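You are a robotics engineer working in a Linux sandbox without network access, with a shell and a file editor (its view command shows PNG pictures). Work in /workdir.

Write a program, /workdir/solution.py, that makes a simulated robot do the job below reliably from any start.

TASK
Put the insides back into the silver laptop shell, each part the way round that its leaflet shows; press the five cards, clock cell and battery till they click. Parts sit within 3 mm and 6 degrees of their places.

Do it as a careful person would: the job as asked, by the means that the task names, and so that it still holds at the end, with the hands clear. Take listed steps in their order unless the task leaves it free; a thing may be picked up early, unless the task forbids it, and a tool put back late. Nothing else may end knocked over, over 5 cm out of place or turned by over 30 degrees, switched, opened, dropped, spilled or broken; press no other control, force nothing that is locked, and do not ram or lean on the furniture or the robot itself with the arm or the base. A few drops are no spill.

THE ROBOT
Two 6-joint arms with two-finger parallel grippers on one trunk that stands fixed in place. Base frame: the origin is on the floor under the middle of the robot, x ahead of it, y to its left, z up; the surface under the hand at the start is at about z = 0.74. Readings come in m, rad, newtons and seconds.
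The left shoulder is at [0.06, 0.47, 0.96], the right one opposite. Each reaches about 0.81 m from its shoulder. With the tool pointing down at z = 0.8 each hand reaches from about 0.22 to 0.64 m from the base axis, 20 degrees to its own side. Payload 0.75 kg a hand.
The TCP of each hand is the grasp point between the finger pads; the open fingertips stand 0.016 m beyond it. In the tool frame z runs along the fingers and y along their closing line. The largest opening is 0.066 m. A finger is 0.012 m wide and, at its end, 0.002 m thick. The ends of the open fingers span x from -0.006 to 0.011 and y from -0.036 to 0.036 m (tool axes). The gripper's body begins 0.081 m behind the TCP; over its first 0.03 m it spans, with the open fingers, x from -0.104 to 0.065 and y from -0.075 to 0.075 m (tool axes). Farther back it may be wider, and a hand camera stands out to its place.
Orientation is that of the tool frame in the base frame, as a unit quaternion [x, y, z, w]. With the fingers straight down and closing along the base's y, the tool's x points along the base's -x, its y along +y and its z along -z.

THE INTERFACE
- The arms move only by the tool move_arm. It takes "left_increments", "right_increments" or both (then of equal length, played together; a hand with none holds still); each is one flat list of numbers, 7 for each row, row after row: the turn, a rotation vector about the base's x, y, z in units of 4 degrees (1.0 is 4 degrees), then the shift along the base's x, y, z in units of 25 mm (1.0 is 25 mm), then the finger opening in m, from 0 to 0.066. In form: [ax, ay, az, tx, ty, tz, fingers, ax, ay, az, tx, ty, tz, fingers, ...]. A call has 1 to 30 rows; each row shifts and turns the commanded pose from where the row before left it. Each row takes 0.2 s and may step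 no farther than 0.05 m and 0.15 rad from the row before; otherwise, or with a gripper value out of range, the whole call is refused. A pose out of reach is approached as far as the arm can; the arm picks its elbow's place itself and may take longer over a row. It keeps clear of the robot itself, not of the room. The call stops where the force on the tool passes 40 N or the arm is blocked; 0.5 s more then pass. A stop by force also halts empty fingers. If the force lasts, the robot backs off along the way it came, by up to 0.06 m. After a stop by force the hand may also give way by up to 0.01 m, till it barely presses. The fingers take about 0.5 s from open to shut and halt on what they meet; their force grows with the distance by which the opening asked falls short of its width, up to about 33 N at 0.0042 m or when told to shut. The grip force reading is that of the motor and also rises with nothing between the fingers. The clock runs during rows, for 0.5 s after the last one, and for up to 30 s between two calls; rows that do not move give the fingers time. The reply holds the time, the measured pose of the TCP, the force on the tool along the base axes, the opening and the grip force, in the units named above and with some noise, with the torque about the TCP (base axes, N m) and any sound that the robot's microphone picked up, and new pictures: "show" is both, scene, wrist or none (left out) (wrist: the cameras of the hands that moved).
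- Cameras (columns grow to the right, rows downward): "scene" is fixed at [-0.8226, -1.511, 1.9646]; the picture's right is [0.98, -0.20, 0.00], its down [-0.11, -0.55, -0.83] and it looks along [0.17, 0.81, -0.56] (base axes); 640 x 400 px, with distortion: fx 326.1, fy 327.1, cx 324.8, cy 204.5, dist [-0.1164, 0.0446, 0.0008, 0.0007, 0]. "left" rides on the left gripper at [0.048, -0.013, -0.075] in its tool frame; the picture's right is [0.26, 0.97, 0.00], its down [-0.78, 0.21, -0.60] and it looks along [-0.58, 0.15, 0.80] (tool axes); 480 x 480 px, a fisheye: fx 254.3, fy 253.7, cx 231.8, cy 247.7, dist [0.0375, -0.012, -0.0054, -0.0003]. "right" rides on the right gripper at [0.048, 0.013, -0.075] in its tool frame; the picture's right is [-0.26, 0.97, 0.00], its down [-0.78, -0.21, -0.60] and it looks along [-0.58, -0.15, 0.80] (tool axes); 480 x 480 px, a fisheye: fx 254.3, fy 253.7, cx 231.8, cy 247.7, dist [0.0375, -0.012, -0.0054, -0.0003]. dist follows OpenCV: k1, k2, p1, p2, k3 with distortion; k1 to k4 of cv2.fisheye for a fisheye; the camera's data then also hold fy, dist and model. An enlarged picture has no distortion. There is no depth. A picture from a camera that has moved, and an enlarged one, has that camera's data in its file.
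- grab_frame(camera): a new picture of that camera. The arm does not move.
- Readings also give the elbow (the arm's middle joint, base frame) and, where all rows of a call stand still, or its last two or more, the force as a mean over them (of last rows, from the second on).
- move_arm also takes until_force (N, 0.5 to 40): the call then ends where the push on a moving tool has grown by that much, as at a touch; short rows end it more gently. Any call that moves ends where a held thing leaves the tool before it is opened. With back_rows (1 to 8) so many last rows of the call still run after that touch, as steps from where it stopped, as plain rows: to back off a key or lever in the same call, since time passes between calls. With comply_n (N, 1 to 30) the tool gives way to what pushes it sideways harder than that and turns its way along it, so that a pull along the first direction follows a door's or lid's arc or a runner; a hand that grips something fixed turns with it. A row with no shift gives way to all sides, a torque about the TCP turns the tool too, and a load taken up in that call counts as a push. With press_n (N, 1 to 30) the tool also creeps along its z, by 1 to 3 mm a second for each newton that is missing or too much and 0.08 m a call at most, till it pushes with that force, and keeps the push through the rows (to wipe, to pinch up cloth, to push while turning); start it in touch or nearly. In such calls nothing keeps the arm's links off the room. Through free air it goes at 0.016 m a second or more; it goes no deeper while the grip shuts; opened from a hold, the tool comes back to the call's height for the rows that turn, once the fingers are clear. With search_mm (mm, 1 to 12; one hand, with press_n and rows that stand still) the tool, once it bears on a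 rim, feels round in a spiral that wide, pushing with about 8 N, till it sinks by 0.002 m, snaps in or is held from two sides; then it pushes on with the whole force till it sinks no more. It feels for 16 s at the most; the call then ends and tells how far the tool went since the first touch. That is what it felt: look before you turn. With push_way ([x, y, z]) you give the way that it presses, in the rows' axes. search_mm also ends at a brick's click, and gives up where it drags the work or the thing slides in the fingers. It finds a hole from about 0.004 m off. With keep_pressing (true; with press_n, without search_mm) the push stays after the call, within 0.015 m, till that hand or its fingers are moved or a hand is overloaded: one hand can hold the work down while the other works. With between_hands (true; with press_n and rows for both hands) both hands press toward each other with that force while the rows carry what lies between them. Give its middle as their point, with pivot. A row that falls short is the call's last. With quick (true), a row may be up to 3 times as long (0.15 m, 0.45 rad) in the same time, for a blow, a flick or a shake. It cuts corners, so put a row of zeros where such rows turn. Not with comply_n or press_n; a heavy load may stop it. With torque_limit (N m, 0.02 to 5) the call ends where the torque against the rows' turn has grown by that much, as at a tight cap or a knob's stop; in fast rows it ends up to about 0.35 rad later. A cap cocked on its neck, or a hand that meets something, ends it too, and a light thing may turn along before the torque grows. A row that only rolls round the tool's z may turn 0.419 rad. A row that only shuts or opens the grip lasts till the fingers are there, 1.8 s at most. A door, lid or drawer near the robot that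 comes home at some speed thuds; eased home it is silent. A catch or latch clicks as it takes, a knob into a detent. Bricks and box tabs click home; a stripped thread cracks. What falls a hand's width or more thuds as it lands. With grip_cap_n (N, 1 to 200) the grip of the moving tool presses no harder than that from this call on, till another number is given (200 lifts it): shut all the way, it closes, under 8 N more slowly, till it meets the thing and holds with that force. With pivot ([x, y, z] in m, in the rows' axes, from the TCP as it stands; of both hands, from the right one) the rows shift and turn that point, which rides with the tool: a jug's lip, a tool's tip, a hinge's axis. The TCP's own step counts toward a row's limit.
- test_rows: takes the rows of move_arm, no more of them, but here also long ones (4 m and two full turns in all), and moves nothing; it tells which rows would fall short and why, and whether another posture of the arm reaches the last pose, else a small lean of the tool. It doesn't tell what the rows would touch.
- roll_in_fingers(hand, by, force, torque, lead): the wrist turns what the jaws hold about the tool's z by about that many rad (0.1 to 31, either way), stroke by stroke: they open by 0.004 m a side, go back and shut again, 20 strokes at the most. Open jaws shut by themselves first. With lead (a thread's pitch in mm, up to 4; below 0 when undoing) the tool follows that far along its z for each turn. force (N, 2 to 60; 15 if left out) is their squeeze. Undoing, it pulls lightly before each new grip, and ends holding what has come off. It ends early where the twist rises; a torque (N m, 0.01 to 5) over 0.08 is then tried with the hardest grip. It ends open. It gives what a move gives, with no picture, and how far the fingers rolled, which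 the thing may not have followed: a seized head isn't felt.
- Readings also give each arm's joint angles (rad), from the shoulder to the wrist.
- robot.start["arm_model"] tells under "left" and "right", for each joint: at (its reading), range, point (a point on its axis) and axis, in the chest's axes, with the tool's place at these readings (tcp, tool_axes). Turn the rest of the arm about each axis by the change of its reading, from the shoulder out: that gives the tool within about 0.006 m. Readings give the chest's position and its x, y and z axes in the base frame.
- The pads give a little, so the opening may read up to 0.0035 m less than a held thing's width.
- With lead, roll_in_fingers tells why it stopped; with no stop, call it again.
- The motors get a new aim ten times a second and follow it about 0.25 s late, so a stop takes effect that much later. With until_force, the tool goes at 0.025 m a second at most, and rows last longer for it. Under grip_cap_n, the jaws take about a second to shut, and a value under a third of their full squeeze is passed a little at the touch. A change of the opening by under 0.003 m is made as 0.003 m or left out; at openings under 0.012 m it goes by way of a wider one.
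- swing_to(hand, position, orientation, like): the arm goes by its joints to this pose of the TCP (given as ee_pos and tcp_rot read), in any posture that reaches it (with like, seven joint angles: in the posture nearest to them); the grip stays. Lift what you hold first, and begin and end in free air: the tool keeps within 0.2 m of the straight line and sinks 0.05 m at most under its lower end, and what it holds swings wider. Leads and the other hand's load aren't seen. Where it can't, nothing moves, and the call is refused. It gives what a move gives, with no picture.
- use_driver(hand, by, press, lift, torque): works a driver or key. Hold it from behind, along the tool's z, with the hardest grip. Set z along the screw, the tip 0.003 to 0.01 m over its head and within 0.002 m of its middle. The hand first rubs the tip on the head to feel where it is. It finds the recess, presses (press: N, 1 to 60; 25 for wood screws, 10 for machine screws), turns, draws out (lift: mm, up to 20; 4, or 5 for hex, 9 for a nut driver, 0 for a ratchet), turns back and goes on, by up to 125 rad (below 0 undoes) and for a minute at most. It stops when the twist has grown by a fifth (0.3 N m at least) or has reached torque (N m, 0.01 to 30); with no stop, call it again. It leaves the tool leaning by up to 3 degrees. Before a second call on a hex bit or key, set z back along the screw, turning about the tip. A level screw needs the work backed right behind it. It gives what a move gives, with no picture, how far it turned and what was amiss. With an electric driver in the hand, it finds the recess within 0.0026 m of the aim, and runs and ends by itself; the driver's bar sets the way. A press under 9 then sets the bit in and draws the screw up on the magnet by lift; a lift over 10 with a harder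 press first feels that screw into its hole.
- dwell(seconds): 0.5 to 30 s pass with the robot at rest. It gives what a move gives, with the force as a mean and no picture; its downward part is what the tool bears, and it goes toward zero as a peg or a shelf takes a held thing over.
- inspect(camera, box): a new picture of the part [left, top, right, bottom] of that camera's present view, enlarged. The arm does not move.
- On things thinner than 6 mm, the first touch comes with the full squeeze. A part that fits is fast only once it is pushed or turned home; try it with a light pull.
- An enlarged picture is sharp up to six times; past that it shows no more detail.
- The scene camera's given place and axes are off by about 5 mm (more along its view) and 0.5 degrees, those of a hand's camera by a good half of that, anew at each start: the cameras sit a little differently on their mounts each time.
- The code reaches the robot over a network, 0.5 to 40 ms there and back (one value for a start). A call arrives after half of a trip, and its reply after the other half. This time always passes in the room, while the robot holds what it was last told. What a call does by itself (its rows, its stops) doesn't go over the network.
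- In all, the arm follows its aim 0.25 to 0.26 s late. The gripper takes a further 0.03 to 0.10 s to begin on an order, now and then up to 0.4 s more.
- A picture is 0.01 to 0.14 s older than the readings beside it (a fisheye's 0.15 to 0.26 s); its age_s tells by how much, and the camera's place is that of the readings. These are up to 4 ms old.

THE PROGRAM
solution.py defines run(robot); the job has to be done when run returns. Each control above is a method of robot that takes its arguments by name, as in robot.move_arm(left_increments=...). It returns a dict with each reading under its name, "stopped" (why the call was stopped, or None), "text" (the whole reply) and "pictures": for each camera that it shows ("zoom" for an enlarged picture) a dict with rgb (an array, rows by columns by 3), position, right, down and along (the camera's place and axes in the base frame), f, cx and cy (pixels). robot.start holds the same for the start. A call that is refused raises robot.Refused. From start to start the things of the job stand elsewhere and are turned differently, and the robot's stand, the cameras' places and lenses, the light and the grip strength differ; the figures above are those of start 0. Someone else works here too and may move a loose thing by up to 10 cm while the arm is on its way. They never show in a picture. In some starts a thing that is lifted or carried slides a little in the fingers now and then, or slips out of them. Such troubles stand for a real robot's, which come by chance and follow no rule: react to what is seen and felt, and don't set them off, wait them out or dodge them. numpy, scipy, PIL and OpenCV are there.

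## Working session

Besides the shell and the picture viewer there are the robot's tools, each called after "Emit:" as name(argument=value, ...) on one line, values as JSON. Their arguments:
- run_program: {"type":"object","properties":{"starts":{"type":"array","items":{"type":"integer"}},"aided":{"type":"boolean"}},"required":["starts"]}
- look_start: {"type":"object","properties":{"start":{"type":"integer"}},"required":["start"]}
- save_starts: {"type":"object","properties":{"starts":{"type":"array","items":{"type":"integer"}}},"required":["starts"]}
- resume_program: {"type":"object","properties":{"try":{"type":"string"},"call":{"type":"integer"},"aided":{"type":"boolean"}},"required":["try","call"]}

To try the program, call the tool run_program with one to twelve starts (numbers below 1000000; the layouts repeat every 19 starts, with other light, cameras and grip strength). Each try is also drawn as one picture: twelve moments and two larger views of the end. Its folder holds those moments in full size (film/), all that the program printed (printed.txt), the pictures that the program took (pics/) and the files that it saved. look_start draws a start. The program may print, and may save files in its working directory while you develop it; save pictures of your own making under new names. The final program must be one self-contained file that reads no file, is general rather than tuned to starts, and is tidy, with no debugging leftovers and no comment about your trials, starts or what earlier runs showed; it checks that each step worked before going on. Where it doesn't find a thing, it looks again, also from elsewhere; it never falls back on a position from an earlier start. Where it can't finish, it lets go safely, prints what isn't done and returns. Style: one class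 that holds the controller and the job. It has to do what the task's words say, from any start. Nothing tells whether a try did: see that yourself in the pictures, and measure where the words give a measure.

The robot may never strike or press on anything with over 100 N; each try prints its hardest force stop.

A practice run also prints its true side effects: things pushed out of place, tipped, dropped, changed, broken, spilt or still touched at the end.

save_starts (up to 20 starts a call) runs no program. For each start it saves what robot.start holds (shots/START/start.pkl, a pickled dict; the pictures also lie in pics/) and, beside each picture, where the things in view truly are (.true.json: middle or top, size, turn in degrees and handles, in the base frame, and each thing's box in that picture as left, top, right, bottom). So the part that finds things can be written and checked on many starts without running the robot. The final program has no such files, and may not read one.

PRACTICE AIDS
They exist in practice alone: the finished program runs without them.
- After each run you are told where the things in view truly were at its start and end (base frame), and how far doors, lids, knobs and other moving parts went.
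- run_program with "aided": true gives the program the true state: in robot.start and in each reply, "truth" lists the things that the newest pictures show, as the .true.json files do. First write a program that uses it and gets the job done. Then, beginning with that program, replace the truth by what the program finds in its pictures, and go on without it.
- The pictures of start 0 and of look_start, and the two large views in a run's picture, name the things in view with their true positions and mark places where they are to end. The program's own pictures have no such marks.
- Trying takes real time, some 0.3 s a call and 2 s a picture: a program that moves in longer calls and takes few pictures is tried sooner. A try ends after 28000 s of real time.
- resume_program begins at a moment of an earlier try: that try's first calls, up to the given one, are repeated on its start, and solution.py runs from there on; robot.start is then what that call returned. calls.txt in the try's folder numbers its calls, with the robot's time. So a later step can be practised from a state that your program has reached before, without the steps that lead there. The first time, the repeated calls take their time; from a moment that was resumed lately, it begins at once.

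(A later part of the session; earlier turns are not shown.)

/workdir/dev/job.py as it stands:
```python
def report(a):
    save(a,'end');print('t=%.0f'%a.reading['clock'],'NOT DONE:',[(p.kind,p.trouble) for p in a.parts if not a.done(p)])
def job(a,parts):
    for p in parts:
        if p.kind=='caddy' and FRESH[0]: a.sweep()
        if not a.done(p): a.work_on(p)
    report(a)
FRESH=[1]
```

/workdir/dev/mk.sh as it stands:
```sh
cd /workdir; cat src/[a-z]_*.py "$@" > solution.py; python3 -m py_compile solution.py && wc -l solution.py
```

View /tmp/a.png

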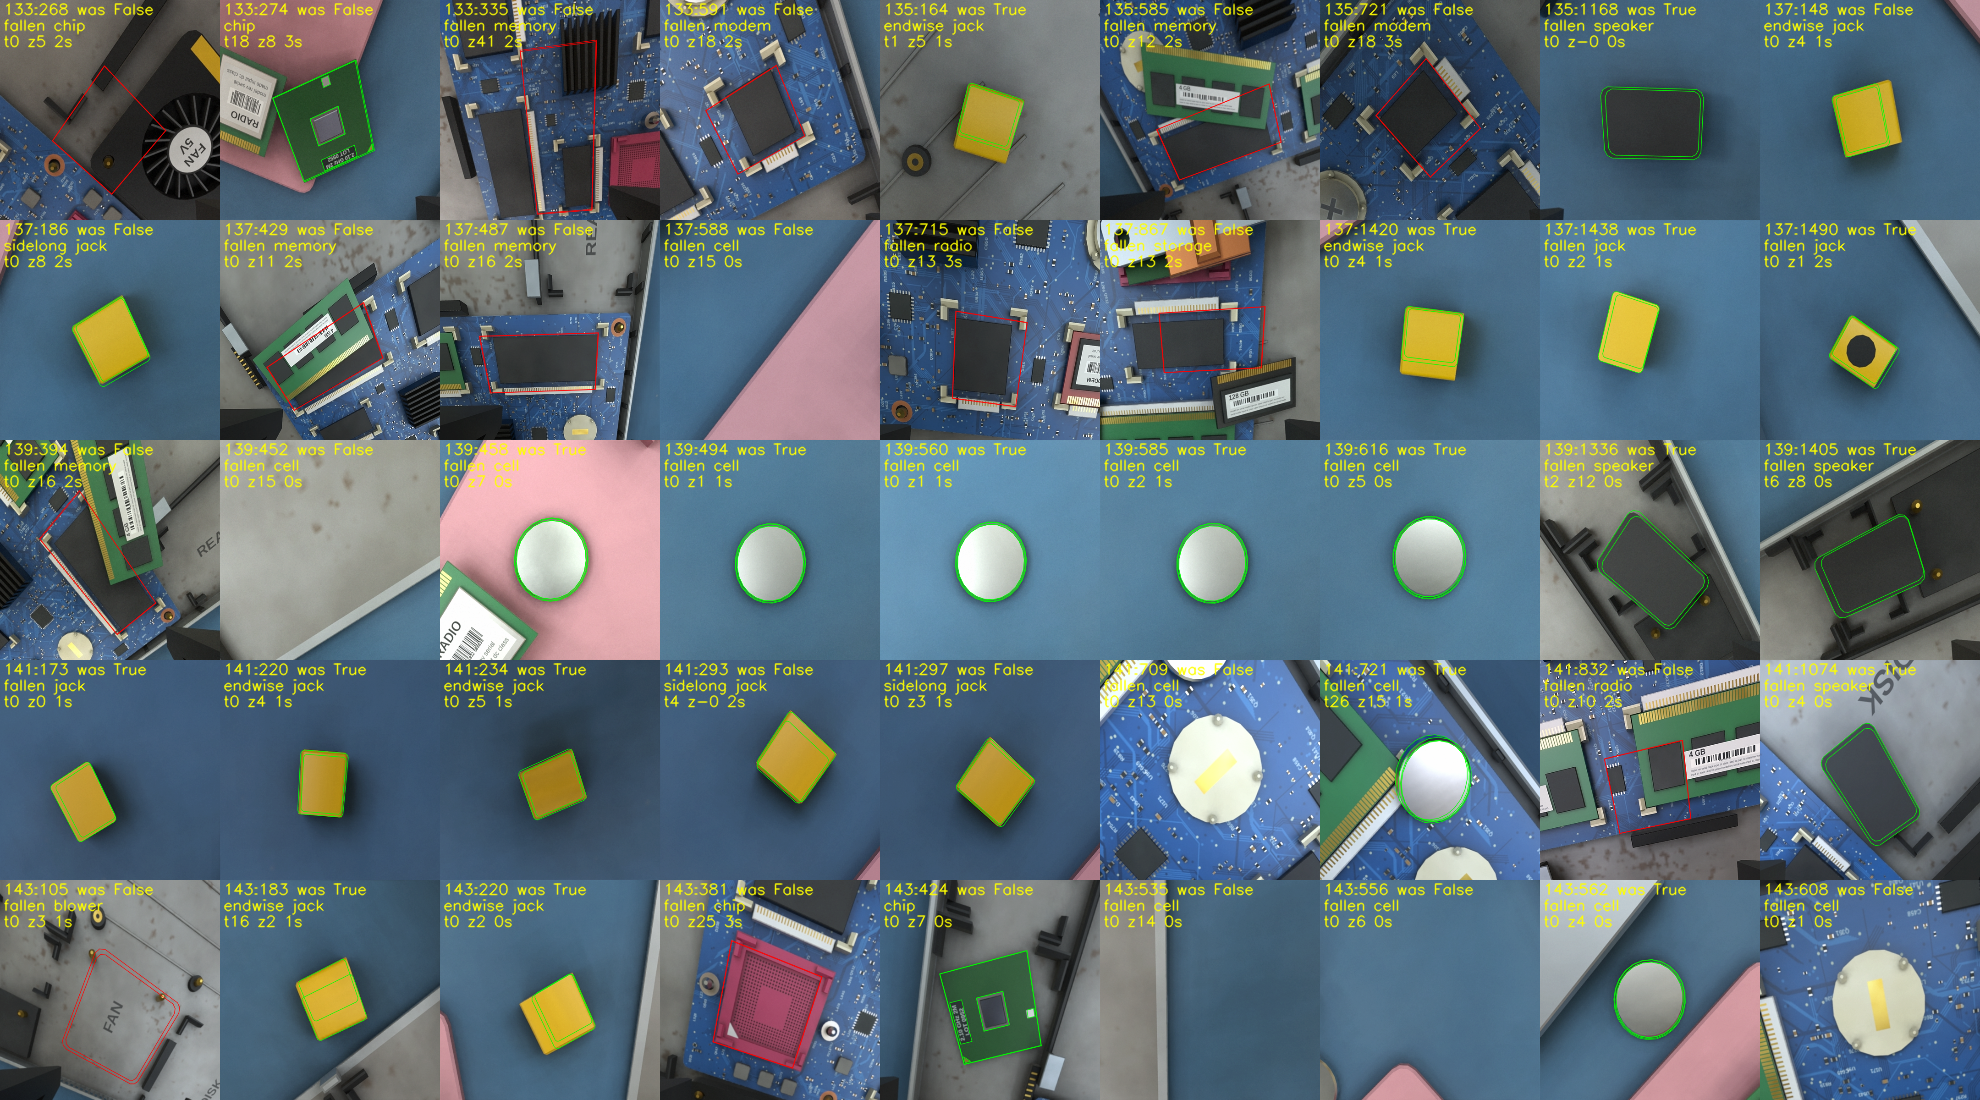

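View /tmp/b.png

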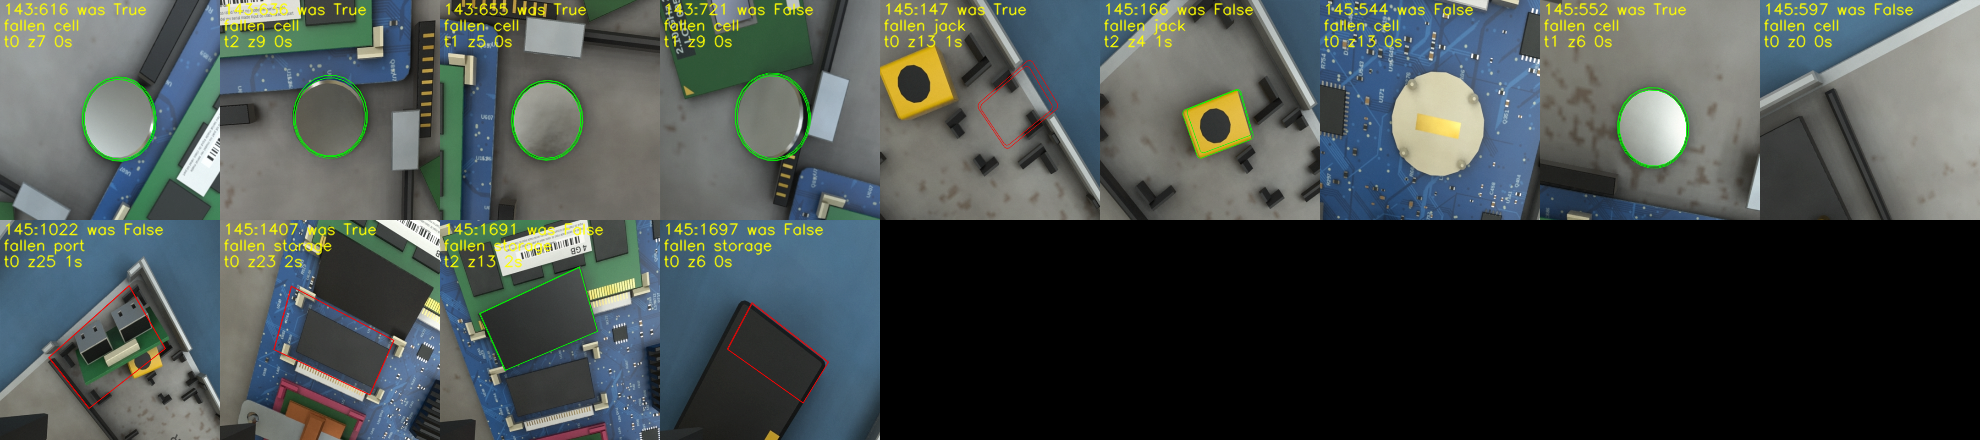

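```bash
cd /workdir && python3 dev/lint.py solution.py | tail -1; bash dev/mk.sh; python3 dev/lint.py solution.py; bash dev/mk.sh dev/dbg.py dev/job.py dev/drop.py
```

```text
long [2621, 2623, 2633, 2641, 2642, 2643, 2647, 2660, 2665, 2671, 2678, 2680, 2682, 2685, 2689, 2700, 2713, 2721, 2727, 2739]
2614 solution.py
unused globals ['run']
unknown self. set() unused {'run'}
long []
2744 solution.py
```

Emit:
run_program(starts=[133,137,139,141,143,145], aided=true)

```text
start 133: the program ran to its end; ended at 2560 s after 1411 calls; force stops 2, the hardest at 40 N; side effects: none; picture: runs/067_start133/film.png
truly, at the start (base frame, m): silver laptop shell middle [0.413, 0.029, 0.749], turned 96.0 degrees; blue main board middle [0.376, 0.353, 0.748], turned -89.0 degrees; black blower middle [0.321, 0.521, 0.745], turned -95.0 degrees; disk caddy middle [0.444, 0.5, 0.745], turned -87.0 degrees; slim disc drive middle [0.39, -0.257, 0.747], turned -90.0 degrees; card reader middle [0.283, -0.407, 0.744], turned 92.0 degrees; small port board middle [0.433, -0.375, 0.744], turned -38.0 degrees; yellow charging jack middle [0.287, -0.315, 0.747], turned -154.0 degrees; small speaker middle [0.588, 0.287, 0.746], turned -88.0 degrees; left lid hinge middle [0.673, 0.413, 0.766], turned -49.0 degrees; small speaker middle [0.616, -0.101, 0.746], turned -66.0 degrees; right lid hinge middle [0.666, 0.35, 0.766], turned 83.0 degrees; copper heat pipe middle [0.56, 0.419, 0.753], turned -86.0 degrees; dual core chip middle [0.657, -0.416, 0.755], turned 5.0 degrees; long battery block middle [0.629, 0.092, 0.749], turned -76.0 degrees; memory card middle [0.645, -0.286, 0.754], turned 95.0 degrees
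truly, at the end (base frame, m): silver laptop shell middle [0.404, 0.073, 0.749], turned 90.0 degrees; blue main board middle [0.429, 0.05, 0.756], turned 90.0 degrees; black blower middle [0.372, -0.056, 0.749], turned 91.0 degrees; disk caddy middle [0.444, 0.5, 0.745], turned -87.0 degrees; slim disc drive middle [0.39, -0.257, 0.747], turned -90.0 degrees; card reader middle [0.496, 0.165, 0.748], turned 90.0 degrees; small port board middle [0.495, 0.237, 0.748], turned 90.0 degrees; yellow charging jack middle [0.512, 0.209, 0.751], turned 90.0 degrees; small speaker middle [0.307, 0.195, 0.75], turned 91.0 degrees; left lid hinge middle [0.673, 0.413, 0.766], turned -49.0 degrees; small speaker middle [0.307, -0.049, 0.75], turned 90.0 degrees; right lid hinge middle [0.666, 0.35, 0.766], turned 83.0 degrees; copper heat pipe middle [0.372, -0.04, 0.753], turned 90.0 degrees; long battery block middle [0.629, 0.092, 0.749], turned -76.0 degrees; memory card middle [0.469, 0.099, 0.754], turned 90.0 degrees; radio card middle [0.446, 0.008, 0.754], turned 90.0 degrees
t=2560 NOT DONE: [('cell', 'no place to look from')]

start 137: the program ran to its end; ended at 3506 s after 2024 calls; force stops 0; side effects: none; picture: runs/067_start137/film.png
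truly, at the start (base frame, m): silver laptop shell middle [0.372, 0.053, 0.749], turned -86.0 degrees; blue main board middle [0.327, 0.34, 0.748], turned -88.0 degrees; black blower middle [0.228, 0.514, 0.745], turned 88.0 degrees; disk caddy middle [0.333, 0.489, 0.745], turned -39.0 degrees; slim disc drive middle [0.292, -0.242, 0.747], turned 158.0 degrees; card reader middle [0.296, -0.39, 0.744], turned -55.0 degrees; small port board middle [0.214, -0.365, 0.744], turned 109.0 degrees; small speaker middle [0.587, 0.279, 0.746], turned -63.0 degrees; left lid hinge middle [0.502, 0.562, 0.766], turned -170.0 degrees; small speaker middle [0.664, -0.336, 0.746], turned -178.0 degrees; right lid hinge middle [0.577, 0.181, 0.766], turned 161.0 degrees; copper heat pipe middle [0.631, 0.397, 0.746], turned 12.0 degrees; dual core chip middle [0.547, -0.38, 0.755], turned 1.0 degrees; long battery block middle [0.579, 0.021, 0.749], turned 104.0 degrees; memory card middle [0.542, -0.184, 0.754], turned -89.0 degrees; memory card middle [0.544, -0.249, 0.754], turned 91.0 degrees
truly, at the end (base frame, m): silver laptop shell middle [0.372, 0.053, 0.749], turned -86.0 degrees; blue main board middle [0.346, 0.073, 0.756], turned -86.0 degrees; black blower middle [0.394, 0.183, 0.749], turned -85.0 degrees; disk caddy middle [0.333, 0.489, 0.745], turned -39.0 degrees; slim disc drive middle [0.291, -0.244, 0.747], turned 158.0 degrees; card reader middle [0.287, -0.046, 0.748], turned -86.0 degrees; small port board middle [0.292, -0.117, 0.748], turned -86.0 degrees; yellow charging jack middle [0.274, -0.091, 0.751], turned -86.0 degrees; small speaker middle [0.459, 0.182, 0.75], turned -86.0 degrees; left lid hinge middle [0.502, 0.562, 0.766], turned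 -170.0 degrees; small speaker middle [0.477, -0.062, 0.75], turned 94.0 degrees; right lid hinge middle [0.577, 0.181, 0.766], turned 161.0 degrees; copper heat pipe middle [0.397, 0.167, 0.752], turned -86.0 degrees; dual core chip middle [0.401, 0.113, 0.753], turned -86.0 degrees; long battery block middle [0.579, 0.021, 0.749], turned 104.0 degrees; memory card middle [0.397, 0.027, 0.754], turned -86.0 degrees
t=3506 NOT DONE: [('cell', 'no place to look from')]

start 139: the program ran to its end; ended at 2589 s after 1430 calls; force stops 0; side effects: none; picture: runs/067_start139/film.png
truly, at the start (base frame, m): silver laptop shell middle [0.435, -0.055, 0.749], turned -88.0 degrees; blue main board middle [0.378, 0.244, 0.748], turned -84.0 degrees; black blower middle [0.295, 0.384, 0.745], turned -96.0 degrees; disk caddy middle [0.417, 0.42, 0.745], turned -55.0 degrees; slim disc drive middle [0.352, -0.334, 0.747], turned -97.0 degrees; card reader middle [0.399, -0.53, 0.744], turned 95.0 degrees; small port board middle [0.267, -0.096, 0.744], turned 33.0 degrees; yellow charging jack middle [0.332, -0.455, 0.747], turned 85.0 degrees; small speaker middle [0.631, -0.225, 0.746], turned 64.0 degrees; left lid hinge middle [0.605, 0.128, 0.766], turned -43.0 degrees; small speaker middle [0.69, -0.283, 0.746], turned 161.0 degrees; right lid hinge middle [0.692, 0.284, 0.766], turned -176.0 degrees; copper heat pipe middle [0.619, 0.212, 0.746], turned 3.0 degrees; dual core chip middle [0.604, -0.487, 0.755], turned 8.0 degrees; long battery block middle [0.635, -0.044, 0.749], turned -94.0 degrees; memory card middle [0.575, -0.294, 0.754], turned -82.0 degrees
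truly, at the end (base frame, m): silver laptop shell middle [0.434, -0.055, 0.749], turned -88.0 degrees; blue main board middle [0.409, -0.033, 0.756], turned -88.0 degrees; black blower middle [0.463, 0.075, 0.749], turned -88.0 degrees; disk caddy middle [0.417, 0.42, 0.745], turned -55.0 degrees; slim disc drive middle [0.351, -0.334, 0.747], turned -97.0 degrees; small port board middle [0.347, -0.222, 0.748], turned -88.0 degrees; small speaker middle [0.527, 0.069, 0.75], turned -88.0 degrees; left lid hinge middle [0.605, 0.128, 0.766], turned -43.0 degrees; small speaker middle [0.534, -0.175, 0.75], turned 92.0 degrees; right lid hinge middle [0.692, 0.284, 0.766], turned -176.0 degrees; copper heat pipe middle [0.521, 0.211, 0.752], turned 146.0 degrees; dual core chip middle [0.466, 0.004, 0.753], turned -89.0 degrees; long battery block middle [0.635, -0.044, 0.749], turned -94.0 degrees; memory card middle [0.458, -0.081, 0.754], turned -88.0 degrees; memory card middle [0.37, -0.084, 0.754], turned -88.0 degrees; storage card middle [0.467, -0.038, 0.754], turned -88.0 degrees
t=2588 NOT DONE: [('pipe', 'it was not found')]

start 141: the program ran to its end; ended at 4314 s after 2501 calls; force stops 0; side effects: none; picture: runs/067_start141/film.png
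truly, at the start (base frame, m): silver laptop shell middle [0.347, -0.016, 0.749], turned -88.0 degrees; blue main board middle [0.325, 0.313, 0.748], turned -114.0 degrees; black blower middle [0.259, 0.497, 0.745], turned -73.0 degrees; disk caddy middle [0.563, 0.51, 0.745], turned -76.0 degrees; slim disc drive middle [0.289, -0.315, 0.747], turned -93.0 degrees; card reader middle [0.221, -0.48, 0.744], turned -26.0 degrees; small port board middle [0.297, -0.494, 0.744], turned -173.0 degrees; yellow charging jack middle [0.311, -0.412, 0.747], turned 51.0 degrees; small speaker middle [0.57, -0.186, 0.746], turned -22.0 degrees; small speaker middle [0.692, -0.396, 0.746], turned -83.0 degrees; copper heat pipe middle [0.571, 0.258, 0.745], turned -164.0 degrees; dual core chip middle [0.528, -0.47, 0.755], turned 3.0 degrees; long battery block middle [0.585, 0.025, 0.749], turned -75.0 degrees; memory card middle [0.517, -0.275, 0.754], turned -87.0 degrees; memory card middle [0.52, -0.339, 0.754], turned 93.0 degrees; storage card middle [0.528, -0.402, 0.754], turned -87.0 degrees
truly, at the end (base frame, m): silver laptop shell middle [0.347, -0.016, 0.749], turned -88.0 degrees; blue main board middle [0.322, 0.005, 0.756], turned -88.0 degrees; black blower middle [0.373, 0.113, 0.749], turned -86.0 degrees; disk caddy middle [0.563, 0.51, 0.745], turned -76.0 degrees; slim disc drive middle [0.289, -0.315, 0.747], turned -93.0 degrees; card reader middle [0.26, -0.112, 0.748], turned -88.0 degrees; yellow charging jack middle [0.272, -0.467, 0.746], turned 153.0 degrees; left lid hinge middle [0.606, 0.396, 0.766], turned -98.0 degrees; small speaker middle [0.449, -0.135, 0.75], turned -88.0 degrees; copper heat pipe middle [0.375, 0.097, 0.752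], turned -88.0 degrees; long battery block middle [0.585, 0.025, 0.749], turned -75.0 degrees; memory card middle [0.283, -0.046, 0.754], turned -88.0 degrees; memory card middle [0.371, -0.043, 0.754], turned -88.0 degrees; radio card middle [0.303, 0.046, 0.754], turned -88.0 degrees; modem card middle [0.257, 0.044, 0.754], turned -89.0 degrees; clock cell middle [0.247, 0.018, 0.754], turned -169.0 degrees
WATCHDOG
t=4314 NOT DONE: [('jack', 'it would not go into its place'), ('cell', 'it was not found')]

start 143: the program ran to its end; ended at 3066 s after 1694 calls; force stops 0; side effects: none; picture: runs/067_start143/film.png
truly, at the start (base frame, m): silver laptop shell middle [0.323, 0.045, 0.749], turned -95.0 degrees; blue main board middle [0.254, 0.346, 0.748], turned -86.0 degrees; black blower middle [0.209, 0.503, 0.745], turned 177.0 degrees; disk caddy middle [0.327, 0.493, 0.745], turned -87.0 degrees; slim disc drive middle [0.248, -0.274, 0.747], turned -86.0 degrees; card reader middle [0.274, -0.461, 0.744], turned 43.0 degrees; small port board middle [0.255, -0.379, 0.744], turned 66.0 degrees; yellow charging jack middle [0.205, -0.433, 0.747], turned -80.0 degrees; small speaker middle [0.568, 0.222, 0.746], turned -153.0 degrees; left lid hinge middle [0.531, 0.556, 0.766], turned -1.0 degrees; small speaker middle [0.692, -0.332, 0.746], turned -95.0 degrees; right lid hinge middle [0.551, 0.454, 0.766], turned -70.0 degrees; copper heat pipe middle [0.641, 0.343, 0.743], turned -164.0 degrees; dual core chip middle [0.486, -0.405, 0.755], turned 5.0 degrees; long battery block middle [0.548, 0.079, 0.749], turned -79.0 degrees; memory card middle [0.467, -0.21, 0.754], turned -85.0 degrees
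truly, at the end (base frame, m): silver laptop shell middle [0.323, 0.045, 0.749], turned -95.0 degrees; blue main board middle [0.3, 0.069, 0.756], turned -95.0 degrees; black blower middle [0.366, 0.17, 0.749], turned -95.0 degrees; disk caddy middle [0.327, 0.493, 0.745], turned -87.0 degrees; slim disc drive middle [0.248, -0.274, 0.747], turned -86.0 degrees; card reader middle [0.223, -0.039, 0.748], turned -95.0 degrees; small speaker middle [0.429, 0.158, 0.75], turned -95.0 degrees; left lid hinge middle [0.531, 0.556, 0.766], turned -1.0 degrees; small speaker middle [0.409, -0.085, 0.75], turned -95.0 degrees; right lid hinge middle [0.551, 0.454, 0.766], turned -70.0 degrees; copper heat pipe middle [0.364, 0.154, 0.752], turned -95.0 degrees; dual core chip middle [0.36, 0.1, 0.753], turned -95.0 degrees; long battery block middle [0.548, 0.079, 0.749], turned -79.0 degrees; memory card middle [0.255, 0.023, 0.754], turned -95.0 degrees; memory card middle [0.343, 0.016, 0.754], turned -94.0 degrees; storage card middle [0.357, 0.058, 0.754], turned -94.0 degrees
t=3066 NOT DONE: []

start 145: the program ran to its end; ended at 2604 s after 1436 calls; force stops 0; side effects: none; picture: runs/067_start145/film.png
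truly, at the start (base frame, m): silver laptop shell middle [0.365, 0.135, 0.749], turned -91.0 degrees; blue main board middle [0.318, 0.458, 0.748], turned -88.0 degrees; black blower middle [0.26, 0.629, 0.745], turned 154.0 degrees; disk caddy middle [0.387, 0.587, 0.745], turned -87.0 degrees; slim disc drive middle [0.308, -0.149, 0.747], turned -88.0 degrees; card reader middle [0.279, -0.319, 0.744], turned -26.0 degrees; small port board middle [0.355, -0.264, 0.744], turned -4.0 degrees; yellow charging jack middle [0.287, -0.258, 0.747], turned -112.0 degrees; small speaker middle [0.653, 0.409, 0.746], turned 156.0 degrees; left lid hinge middle [0.591, 0.369, 0.766], turned 158.0 degrees; small speaker middle [0.548, -0.061, 0.746], turned -109.0 degrees; right lid hinge middle [0.66, 0.519, 0.766], turned 15.0 degrees; copper heat pipe middle [0.503, 0.521, 0.753], turned -88.0 degrees; dual core chip middle [0.54, -0.337, 0.755], turned 2.0 degrees; long battery block middle [0.602, 0.161, 0.749], turned -96.0 degrees; memory card middle [0.533, -0.141, 0.754], turned -88.0 degrees
truly, at the end (base frame, m): silver laptop shell middle [0.365, 0.135, 0.749], turned -92.0 degrees; blue main board middle [0.339, 0.157, 0.756], turned -91.0 degrees; black blower middle [0.4, 0.262, 0.749], turned -92.0 degrees; disk caddy middle [0.387, 0.587, 0.745], turned -87.0 degrees; slim disc drive middle [0.308, -0.149, 0.747], turned -88.0 degrees; card reader middle [0.27, 0.046, 0.748], turned -92.0 degrees; small port board middle [0.269, -0.027, 0.748], turned -92.0 degrees; yellow charging jack middle [0.253, 0.001, 0.751], turned -92.0 degrees; small speaker middle [0.464, 0.254, 0.75], turned -92.0 degrees; left lid hinge middle [0.591, 0.369, 0.766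], turned 158.0 degrees; small speaker middle [0.458, 0.011, 0.75], turned -91.0 degrees; right lid hinge middle [0.66, 0.519, 0.766], turned 15.0 degrees; copper heat pipe middle [0.399, 0.246, 0.752], turned -92.0 degrees; dual core chip middle [0.397, 0.191, 0.753], turned -91.0 degrees; long battery block middle [0.602, 0.161, 0.749], turned -96.0 degrees; memory card middle [0.297, 0.109, 0.754], turned -92.0 degrees
t=2604 NOT DONE: []
```

```bash
cd /workdir && for r in 133 137 139 141 143 145; do echo "== $r drops $(grep -c DEVDROP runs/067_start$r/log.txt)"; grep -e DEVDROP -e SETBACK -e STOPPED -e 'inspect.*False' -e dislodging -e LETGO runs/067_start$r/log.txt | grep -v 'LETGO RuntimeError' | cut -c1-130 | head -70; done | cut -c1-110 | head -250
```

```text
== 133 drops 10
138 DEVDROP jack 6 37 [304.0 -286.3 46.1 | 6.5 16.4 -166.9]
138   SETBACK in put_down it slipped out of the fingers
266 DEVDROP chip 15 28 [503.7 -422.6 45.9 | 2.0 5.5 -73.2]
266   SETBACK in put_down it slipped out of the fingers
322 DEVDROP pipe 14 25 [381.1 450.8 89.4 | -3.0 -3.1 -19.7]
322   SETBACK in put_down it slipped out of the fingers
390 DEVDROP memory 14 24 [453.3 -371.2 46.0 | -3.2 5.5 -151.0]
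390   SETBACK in put_down it slipped out of the fingers
512 DEVDROP memory 31 50 [419.4 8.7 51.5 | 14.7 -23.4 -172.6]
512   SETBACK in insert it slipped out of the fingers
526    STOPPED stopped in row 5 (left hand): the held thing left the tool; the commanded pose is now the measu
526   SETBACK in put_down it slipped out of the fingers
603    STOPPED stopped in row 4 (right hand): the held thing left the tool; the commanded pose is now the meas
615    STOPPED stopped in row 3 (left hand): the force on the tool passed its limit at 40 N (the readings are 
616   SETBACK in press it did not click
629    STOPPED stopped in row 4 (left hand): the force on the tool passed its limit at 40 N (the readings are 
630   SETBACK in press it did not click
675   SETBACK in examine no place to look from
675   SETBACK in locate no place to look from
677   SETBACK in press it cannot be reached to press it
679   SETBACK in press it cannot be reached to press it
681   SETBACK in examine no place to look from
681   SETBACK in locate no place to look from
695 DEVDROP modem 9 15 [524.6 -56.7 45.9 | -0.4 -0.1 96.3]
695   SETBACK in insert it slipped out of the fingers
762 DEVDROP radio 18 35 [510.9 -113.4 47.3 | -17.4 -1.9 172.5]
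762   SETBACK in insert it slipped out of the fingers
842 DEVDROP storage 19 24 [394.9 12.2 46.1 | -0.5 0.0 96.7]
842   SETBACK in insert it slipped out of the fingers
849    inspect storage False [2.4 -2.4 -2.0 | 0.3 -1.3 -0.0][1.0 -0.5 0.1 | 0.0 0.0 0.7]
857    dislodging storage ('right', '[391.7 -52.1 18.2 | 81.7 160.4 0.0]', array([-47. ,  64.6,   0. ]))
885   SETBACK in register the board is not where it was
885   SETBACK in insert the board is not where it was
903   SETBACK in register the shell is not where it was
949 DEVDROP port 10 20 [369.5 -147.4 44.7 | 0.2 0.4 -15.1]
949   SETBACK in put_down it slipped out of the fingers
1069 DEVDROP reader 4 23 [297.1 -388.4 43.0 | -0.2 -0.8 85.7]
1069   SETBACK in put_down it slipped out of the fingers
1288   SETBACK in press it cannot be reached to press it
1290   SETBACK in press it cannot be reached to press it
1292   SETBACK in examine no place to look from
1292   SETBACK in locate no place to look from
1294   SETBACK in press it cannot be reached to press it
1296   SETBACK in press it cannot be reached to press it
1298   SETBACK in examine no place to look from
1298   SETBACK in locate no place to look from
1366   SETBACK in press it cannot be reached to press it
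1368   SETBACK in press it cannot be reached to press it
1370   SETBACK in examine no place to look from
1370   SETBACK in locate no place to look from
1372   SETBACK in press it cannot be reached to press it
1374   SETBACK in press it cannot be reached to press it
1376   SETBACK in examine no place to look from
1376   SETBACK in locate no place to look from
== 137 drops 15
135 DEVDROP jack 6 21 [444.6 -362.2 43.1 | 0.1 -0.1 -145.1]
135   SETBACK in insert it slipped out of the fingers
226 DEVDROP chip 2 38 [546.3 -376.4 42.5 | -1.1 -0.0 1.2]
226   SETBACK in put_down it slipped out of the fingers
334 DEVDROP pipe 24 33 [395.3 184.0 83.7 | 1.0 -0.1 -91.9]
334   SETBACK in insert it slipped out of the fingers
352 DEVDROP pipe 25 32 [438.9 332.3 83.0 | 0.2 -0.4 94.4]
352   SETBACK in put_down it slipped out of the fingers
390    inspect pipe False [-0.7 1.7 2.7 | -1.3 -4.6 0.7][-0.7 1.8 2.5 | -1.0 -4.4 0.8]
423    inspect pipe False [0.4 0.2 1.4 | -1.6 -4.1 0.2][0.4 0.2 1.3 | -1.5 -4.2 0.2]
471 DEVDROP memory 28 53 [441.2 -317.8 55.5 | -20.6 11.5 -80.8]
471   SETBACK in put_down it slipped out of the fingers
486 DEVDROP memory 3 21 [429.7 -317.6 53.4 | 18.3 -10.7 -98.9]
486   SETBACK in insert it slipped out of the fingers
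565 DEVDROP memory 11 16 [304.0 23.9 43.9 | -0.4 0.4 -84.9]
565   SETBACK in insert it slipped out of the fingers
572    inspect memory False [-3.1 -2.7 0.9 | -3.6 -0.4 0.8][-0.6 -3.9 0.1 | 0.0 0.0 0.8]
597    STOPPED stopped in row 3 (right hand): the held thing left the tool; the commanded pose is now the meas
597   SETBACK in insert it slipped out of the fingers
652 DEVDROP cell 13 19 [295.1 38.9 44.4 | -0.8 -0.8 -22.9]
652   SETBACK in insert it slipped out of the fingers
716   SETBACK in examine no place to look from
716   SETBACK in locate no place to look from
718   SETBACK in examine no place to look from
718   SETBACK in locate no place to look from
720   SETBACK in examine no place to look from
720   SETBACK in locate no place to look from
722   SETBACK in examine no place to look from
722   SETBACK in locate no place to look from
724   SETBACK in examine no place to look from
724   SETBACK in locate no place to look from
739 DEVDROP modem 31 36 [278.4 112.8 45.0 | 0.2 0.0 -85.2]
739   SETBACK in insert it slipped out of the fingers
746    inspect modem False [-2.4 -1.9 -1.5 | -3.1 1.6 1.0][-0.6 -0.3 0.1 | 0.0 0.0 0.2]
894 DEVDROP radio 10 17 [347.9 54.8 43.7 | -0.4 0.1 -85.4]
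894   SETBACK in insert it slipped out of the fingers
952 DEVDROP storage 14 19 [398.5 73.7 48.1 | 0.4 -0.4 -85.1]
952   SETBACK in insert it slipped out of the fingers
959    inspect storage False [-2.1 -5.7 -1.4 | 0.1 1.3 -0.2][-0.4 -3.6 0.1 | 0.0 0.0 0.4]
1029 DEVDROP port 10 17 [311.4 -177.8 42.4 | 0.7 0.5 -105.1]
1029   SETBACK in insert it slipped out of the fingers
1216    inspect port False [0.8 -0.1 1.5 | 0.4 -1.6 -0.0][0.9 -0.1 1.4 | 0.4 0.3 0.4]
1220   SETBACK in pick it has moved
1227    inspect port False [1.0 -0.2 0.9 | 0.2 -4.1 0.2][1.6 -0.2 0.5 | 0.4 -4.6 0.2]
1232   SETBACK in pick it has moved
1240    inspect port False [0.9 -1.9 -0.6 | -1.8 -0.6 0.7][1.5 -0.1 0.7 | 0.1 -3.7 0.4]
1272    inspect port False [2.1 -2.5 0.6 | -1.2 -7.9 -6.4][2.7 0.4 0.3 | 0.2 -4.2 0.6]
1479    inspect port False [-3.6 0.0 2.0 | -1.5 -2.8 -1.5][-3.6 0.1 2.1 | -0.9 -2.7 -1.5]
1484   SETBACK in pick it has moved
1491    inspect port False [-3.9 0.3 1.5 | -0.0 -0.3 -2.1][-3.5 0.2 1.4 | -0.1 -3.0 -1.7]
1503 DEVDROP reader 16 18 [283.4 -40.3 32.7 | 0.2 0.2 -85.8]
1503   SETBACK in insert it slipped out of the fingers
1508    inspect reader False [-0.1 5.2 1.5 | 2.9 -1.0 -0.4][-0.1 5.3 1.4 | 3.8 -0.7 -0.4]
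1562 DEVDROP speaker 5 19 [583.5 281.6 82.6 | 4.7 4.6 117.9]
1562   SETBACK in insert it slipped out of the fingers
1615 DEVDROP speaker 13 40 [568.7 -333.1 50.1 | 25.2 14.4 -70.7]
1615   SETBACK in put_down it slipped out of the fingers
1628   SETBACK in pick it has moved
1641   SETBACK in pick it has moved
1655   SETBACK in pick it has moved
1858   SETBACK in examine no place to look from
1858   SETBACK in locate no place to look from
1860   SETBACK in examine no place to look from
1860   SETBACK in locate no place to look from
1862   SETBACK in examine no place to look from
1862   SETBACK in locate no place to look from
1864   SETBACK in examine no place to look from
1864   SETBACK in locate no place to look from
1866   SETBACK in examine no place to look from
1866   SETBACK in locate no place to look from
== 139 drops 11
250 DEVDROP pipe 26 52 [568.1 164.0 122.6 | -44.0 16.2 136.8]
250   SETBACK in insert it slipped out of the fingers
292   SETBACK in locate it was not found
335 DEVDROP memory 16 21 [462.1 -85.3 45.0 | -0.0 0.7 -89.1]
335   SETBACK in insert it slipped out of the fingers
341    inspect memory False [-2.4 -2.4 -0.1 | -1.5 3.3 0.1][-0.8 0.9 0.1 | -0.0 -0.0 0.0]
371 DEVDROP memory 7 12 [458.5 -86.5 43.4 | 0.1 0.3 -89.4]
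371   SETBACK in insert it slipped out of the fingers
378    inspect memory False [-3.3 -3.1 0.2 | -1.1 -0.3 0.3][0.6 -2.8 0.1 | -0.0 -0.0 -0.2]
455 DEVDROP memory 5 17 [535.2 -321.3 44.4 | -1.1 2.6 122.6]
455   SETBACK in put_down it slipped out of the fingers
474    STOPPED stopped in row 3 (right hand): the held thing left the tool; the commanded pose is now the meas
490   SETBACK in pick the fingers missed it
505   SETBACK in pick the fingers missed it
527 DEVDROP memory 5 25 [526.0 -302.5 44.0 | -1.0 -3.2 118.5]
527   SETBACK in insert it slipped out of the fingers
587 DEVDROP cell 11 20 [393.4 -162.4 44.0 | -1.0 -0.3 0.7]
587   SETBACK in insert it slipped out of the fingers
611   SETBACK in pick the fingers missed it
695 DEVDROP modem 5 40 [479.8 -339.0 43.3 | -0.4 -1.6 81.3]
695   SETBACK in insert it slipped out of the fingers
822 DEVDROP storage 11 19 [500.1 -137.5 43.6 | -0.8 -0.3 -87.5]
822   SETBACK in insert it slipped out of the fingers
926 DEVDROP port 10 23 [303.8 -159.8 42.6 | 0.3 1.3 -24.6]
926   SETBACK in insert it slipped out of the fingers
1051 DEVDROP speaker 15 22 [312.3 -74.9 41.5 | -2.0 1.6 172.1]
1051   SETBACK in put_down it slipped out of the fingers
1115 DEVDROP speaker 25 34 [450.0 -456.8 46.3 | -15.1 -5.8 118.9]
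1115   SETBACK in put_down it slipped out of the fingers
1128   SETBACK in pick it has moved
1143   SETBACK in pick it has moved
1157   SETBACK in pick it has moved
1302   SETBACK in locate it was not found
1402   SETBACK in locate it was not found
== 141 drops 12
122   SETBACK in pick it has moved
145 DEVDROP jack 35 37 [246.3 -156.2 31.5 | -0.0 -0.2 -87.3]
145   SETBACK in insert it slipped out of the fingers
152    inspect jack False [2.7 -2.9 0.7 | 0.6 0.0 1.4][1.2 0.8 1.0 | 0.0 0.0 -0.1]
330   SETBACK in pick the fingers missed it
330   SETBACK in locate the fingers missed it
330   SETBACK in locate the fingers missed it
330   SETBACK in locate the fingers missed it
330   SETBACK in locate the fingers missed it
330   SETBACK in locate the fingers missed it
330   SETBACK in locate the fingers missed it
438   SETBACK in pick the fingers missed it
438   SETBACK in locate the fingers missed it
438   SETBACK in locate the fingers missed it
447   SETBACK in pick it has moved
447   SETBACK in locate it has moved
681   SETBACK in locate it was not found
681   SETBACK in locate it was not found
681   SETBACK in locate it was not found
681   SETBACK in locate it was not found
681   SETBACK in locate it was not found
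681   SETBACK in locate it was not found
681   SETBACK in locate it was not found
732 DEVDROP chip 19 34 [434.7 -140.6 50.3 | -6.4 -27.0 172.9]
732   SETBACK in insert it slipped out of the fingers
783 DEVDROP pipe 21 29 [372.1 102.3 79.5 | -0.1 0.1 -86.9]
783   SETBACK in insert it slipped out of the fingers
789    inspect pipe False [-4.8 -2.7 8.7 | -1.4 0.7 -4.4][0.5 -1.0 8.2 | 0.0 0.0 0.2]
843 DEVDROP memory 20 28 [392.4 -80.9 45.2 | -0.7 0.2 -113.1]
843   SETBACK in insert it slipped out of the fingers
947 DEVDROP cell 17 20 [254.1 1.3 39.9 | -0.2 0.1 3.0]
947   SETBACK in insert it slipped out of the fingers
954    inspect cell False [2.4 0.4 0.4 | 3.3 -0.3 90.0][-1.6 1.8 1.1 | -0.3 -0.1 90.0]
975   SETBACK in pick the fingers missed it
975   SETBACK in locate the fingers missed it
1042   SETBACK in locate it was not found
1058 DEVDROP modem 38 40 [252.6 42.3 36.8 | -0.2 -0.2 -86.9]
1058   SETBACK in insert it slipped out of the fingers
1081 DEVDROP radio 6 17 [375.3 -151.7 43.8 | -0.2 0.2 -86.2]
1081   SETBACK in insert it slipped out of the fingers
1111 DEVDROP radio 5 16 [365.7 -128.8 41.8 | 0.5 0.6 -86.4]
1111   SETBACK in insert it slipped out of the fingers
1175 DEVDROP storage 18 20 [376.1 2.1 38.3 | 0.3 -0.4 -87.0]
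1175   SETBACK in insert it slipped out of the fingers
1203 DEVDROP port 15 17 [262.3 -184.5 31.1 | -0.2 -0.1 -87.2]
1203   SETBACK in insert it slipped out of the fingers
1210    inspect port False [2.8 0.3 2.8 | 0.6 -11.6 -0.2][2.8 0.3 2.8 | 0.6 -11.6 -0.2]
1257 DEVDROP reader 13 15 [366.5 -462.8 25.0 | -0.1 0.2 -86.7]
1257   SETBACK in put_down it slipped out of the fingers
1286    STOPPED stopped in row 4 (right hand): the held thing left the tool; the commanded pose is now the mea
1292    inspect reader False [-2.4 -3.0 -0.5 | -0.3 0.1 -2.2][0.2 0.0 -0.3 | -0.1 0.2 0.1]
1350 DEVDROP speaker 40 47 [293.7 86.0 45.9 | 3.0 -4.6 -75.1]
1350   SETBACK in put_down it slipped out of the fingers
1754   SETBACK in pick it has moved
1754   SETBACK in locate it has moved
1754   SETBACK in locate it has moved
1754   SETBACK in locate it has moved
1754   SETBACK in locate it has moved
1754   SETBACK in locate it has moved
1754   SETBACK in locate it has moved
1763   SETBACK in pick it has moved
1763   SETBACK in locate it has moved
1773   SETBACK in pick it has moved
1773   SETBACK in locate it has moved
1811   SETBACK in pick it has moved
1811   SETBACK in locate it has moved
1811   SETBACK in locate it has moved
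2061   SETBACK in locate it was not found
2061   SETBACK in locate it was not found
2061   SETBACK in locate it was not found
== 143 drops 18
93 DEVDROP blower 14 22 [335.4 240.1 47.4 | 8.0 1.4 -114.1]
93   SETBACK in insert it slipped out of the fingers
156 DEVDROP jack 14 19 [206.0 -84.6 42.8 | 0.2 -0.4 -95.1]
156   SETBACK in insert it slipped out of the fingers
163    inspect jack False [0.3 -3.8 0.6 | 0.8 -1.1 -0.7][2.2 0.9 1.0 | 0.0 -0.0 0.3]
238   SETBACK in pick it has moved
238   SETBACK in locate it has moved
238   SETBACK in locate it has moved
238   SETBACK in locate it has moved
247   SETBACK in pick it has moved
247   SETBACK in locate it has moved
257   SETBACK in pick it has moved
257   SETBACK in locate it has moved
266   SETBACK in pick it has moved
266   SETBACK in locate it has moved
444 DEVDROP chip 14 29 [418.3 -132.4 49.6 | -6.3 -16.2 -48.6]
444   SETBACK in insert it slipped out of the fingers
```

```bash
cd /workdir && cat dev/s.sh; bash dev/s.sh 067_start133 590 683 170 | head -70; echo; bash dev/s.sh 067_start137 652 720 170 | head -60
```

```text
# detail of a stretch of a log: s.sh RUN FROM TO [width]
awk -v a=$2 -v b=$3 '$1>=a && $1<=b' /workdir/runs/$1/log.txt | grep -v -e 'fit .* q0\.[0-3]' | awk '{k=$0; sub(/\[.*/,"",k); sub(/q[0-9.]+ n[0-9]+/,"",k); if(k!=l) print; l=k}' | cut -c1-${4:-130}
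593    lower h 1.9 miss [-0.4 -0.2 -1.9  0.2] bear 6.1/5.8
594    hop miss [ 1.  -0.2 -2.  -1.8]
601    lower h 1.7 miss [-0.4 -0.2 -1.7  1.2] bear 6.3/5.8
603    STOPPED stopped in row 4 (right hand): the held thing left the tool; the commanded pose is now the measured one
606      fit ? q0.91 n380 [-0.3 0.6 -0.6 | 0.0 -0.0 0.0] z8.0
606      fit cell q0.42 n59 [-1.0 -2.9 -0.3 | 0.7 -0.1 -0.0] z-740.3
606    inspect cell True [0.2 0.4 6.9 | -2.0 -3.0 -135.0][0.2 0.4 0.0 | 0.0 -0.0 -135.1]
615    STOPPED stopped in row 3 (left hand): the force on the tool passed its limit at 40 N (the readings are from after the stop); the commanded pose is now the measured
616   SETBACK in press it did not click
616 LETGO RuntimeError: it did not click
616  > follow_shell
618      fit ? q0.91 n893 [0.3 -1.1 -0.4 | 0.0 -0.1 0.1] z0.5
620      fit ? q0.93 n327 [-0.1 0.1 -0.4 | -0.1 0.0 0.0] z8.2
620      fit cell q0.43 n47 [-0.4 -2.6 1.6 | 0.3 -0.1 -0.0] z-738.4
622      fit ? q0.71 n420 [0.3 0.2 -0.3 | 0.0 -0.0 -0.0] z8.4
622      fit cell q0.59 n175 [0.7 2.3 -0.5 | 1.5 -1.2 -0.0] z-740.5
622    inspect cell True [-1.9 1.6 1.2 | 0.9 -4.8 -134.9][1.1 -2.1 0.0 | -0.0 -0.0 -135.1]
629    STOPPED stopped in row 4 (left hand): the force on the tool passed its limit at 40 N (the readings are from after the stop); the commanded pose is now the measured
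630   SETBACK in press it did not click
630 LETGO RuntimeError: it did not click
630  > follow_shell
632      fit ? q0.91 n902 [-0.5 -0.4 -0.3 | 0.0 -0.1 0.0] z0.6
634      fit ? q0.91 n307 [0.2 0.1 -0.3 | -0.1 0.0 -0.0] z8.3
634      fit cell q0.42 n45 [1.3 -1.8 1.7 | -0.0 0.2 -0.0] z-738.3
634    inspect cell True [-0.2 0.5 1.2 | 0.2 0.3 -135.1][-0.2 0.5 0.0 | -0.0 0.0 -135.1]
634 STATE cell t=1158 cpu=83
636    examine cell False q0.45 [515.9 20.1 18.9 | 0.0 0.0 0.0] []
638  > spots cell
638  > sweep
675  > spots battery
675  > spots drive
675  > spots caddy
675  > spots reader
675  > spots port
675  > spots hinge
675  > spots storage
675  > spots speaker
675  > spots radio
675  > spots modem
675  > spots cell
675   SETBACK in examine no place to look from
675   SETBACK in locate no place to look from
675 LETGO RuntimeError: no place to look from
675  > follow_shell
677      fit ? q0.91 n833 [-0.3 -0.2 -0.0 | 0.0 -0.1 0.0] z0.8
677   SETBACK in press it cannot be reached to press it
677 LETGO RuntimeError: it cannot be reached to press it
677  > follow_shell
679      fit ? q0.91 n864 [-0.0 0.3 -0.2 | 0.0 -0.1 0.0] z0.6
679   SETBACK in press it cannot be reached to press it
679 LETGO RuntimeError: it cannot be reached to press it
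679  > follow_shell
681      fit ? q0.92 n868 [0.3 0.0 -0.3 | 0.0 -0.1 0.0] z0.6
681 STATE cell t=1241 cpu=100
681   SETBACK in examine no place to look from
681   SETBACK in locate no place to look from
681 LETGO RuntimeError: no place to look from
681  > follow_shell
683      fit ? q0.91 n874 [-0.1 0.0 -0.3 | 0.0 -0.1 -0.0] z0.5
683 STATE modem t=1242 cpu=100

652 DEVDROP cell 13 19 [295.1 38.9 44.4 | -0.8 -0.8 -22.9]
652   SETBACK in insert it slipped out of the fingers
652 LETGO RuntimeError: it slipped out of the fingers
652  > follow_shell
654      fit ? q0.89 n790 [-0.1 -0.3 -0.2 | -0.0 -0.0 -0.0] z-0.0
654 STATE cell t=1179 cpu=80
656    examine cell False q0.91 [457.5 -311.4 14.9 | 0.1 -0.0 0.0] []
658    examine fallen cell False q0.91 [457.5 -311.4 14.9 | 0.1 -0.0 0.0] []
661  > spots cell
663    examine cell False q0.91 [457.5 -311.4 14.9 | 0.1 -0.0 0.0] []
665    examine cell False q0.91 [457.5 -311.4 14.9 | 0.1 -0.0 0.0] []
665  > spots fallen cell
667    examine fallen cell False q0.91 [457.5 -311.4 14.9 | 0.1 -0.0 0.0] []
669    examine fallen cell False q0.91 [457.5 -311.4 14.9 | 0.1 -0.0 0.0] []
671  > spots cell
673    examine cell False q0.91 [457.5 -311.4 14.9 | 0.1 -0.0 0.0] []
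675    examine cell False q0.91 [457.5 -311.4 14.9 | 0.1 -0.0 0.0] []
675  > spots fallen cell
677    examine fallen cell False q0.91 [457.5 -311.4 14.9 | 0.1 -0.0 0.0] []
679    examine fallen cell False q0.91 [457.5 -311.4 14.9 | 0.1 -0.0 0.0] []
679  > sweep
716  > spots battery
716  > spots drive
716  > spots caddy
716  > spots reader
716  > spots port
716  > spots hinge
716  > spots storage
716  > spots speaker
716  > spots radio
716  > spots modem
716  > spots cell
716   SETBACK in examine no place to look from
716   SETBACK in locate no place to look from
716 LETGO RuntimeError: no place to look from
716  > follow_shell
718      fit ? q0.89 n828 [-0.2 0.2 -0.1 | 0.0 -0.0 0.0] z0.1
718 STATE cell t=1296 cpu=98
718   SETBACK in examine no place to look from
718   SETBACK in locate no place to look from
718 LETGO RuntimeError: no place to look from
718  > follow_shell
720      fit ? q0.89 n816 [-0.1 -0.3 -0.4 | -0.0 -0.0 -0.0] z-0.3
720 STATE cell t=1298 cpu=98
720   SETBACK in examine no place to look from
720   SETBACK in locate no place to look from
720 LETGO RuntimeError: no place to look from
720  > follow_shell
```

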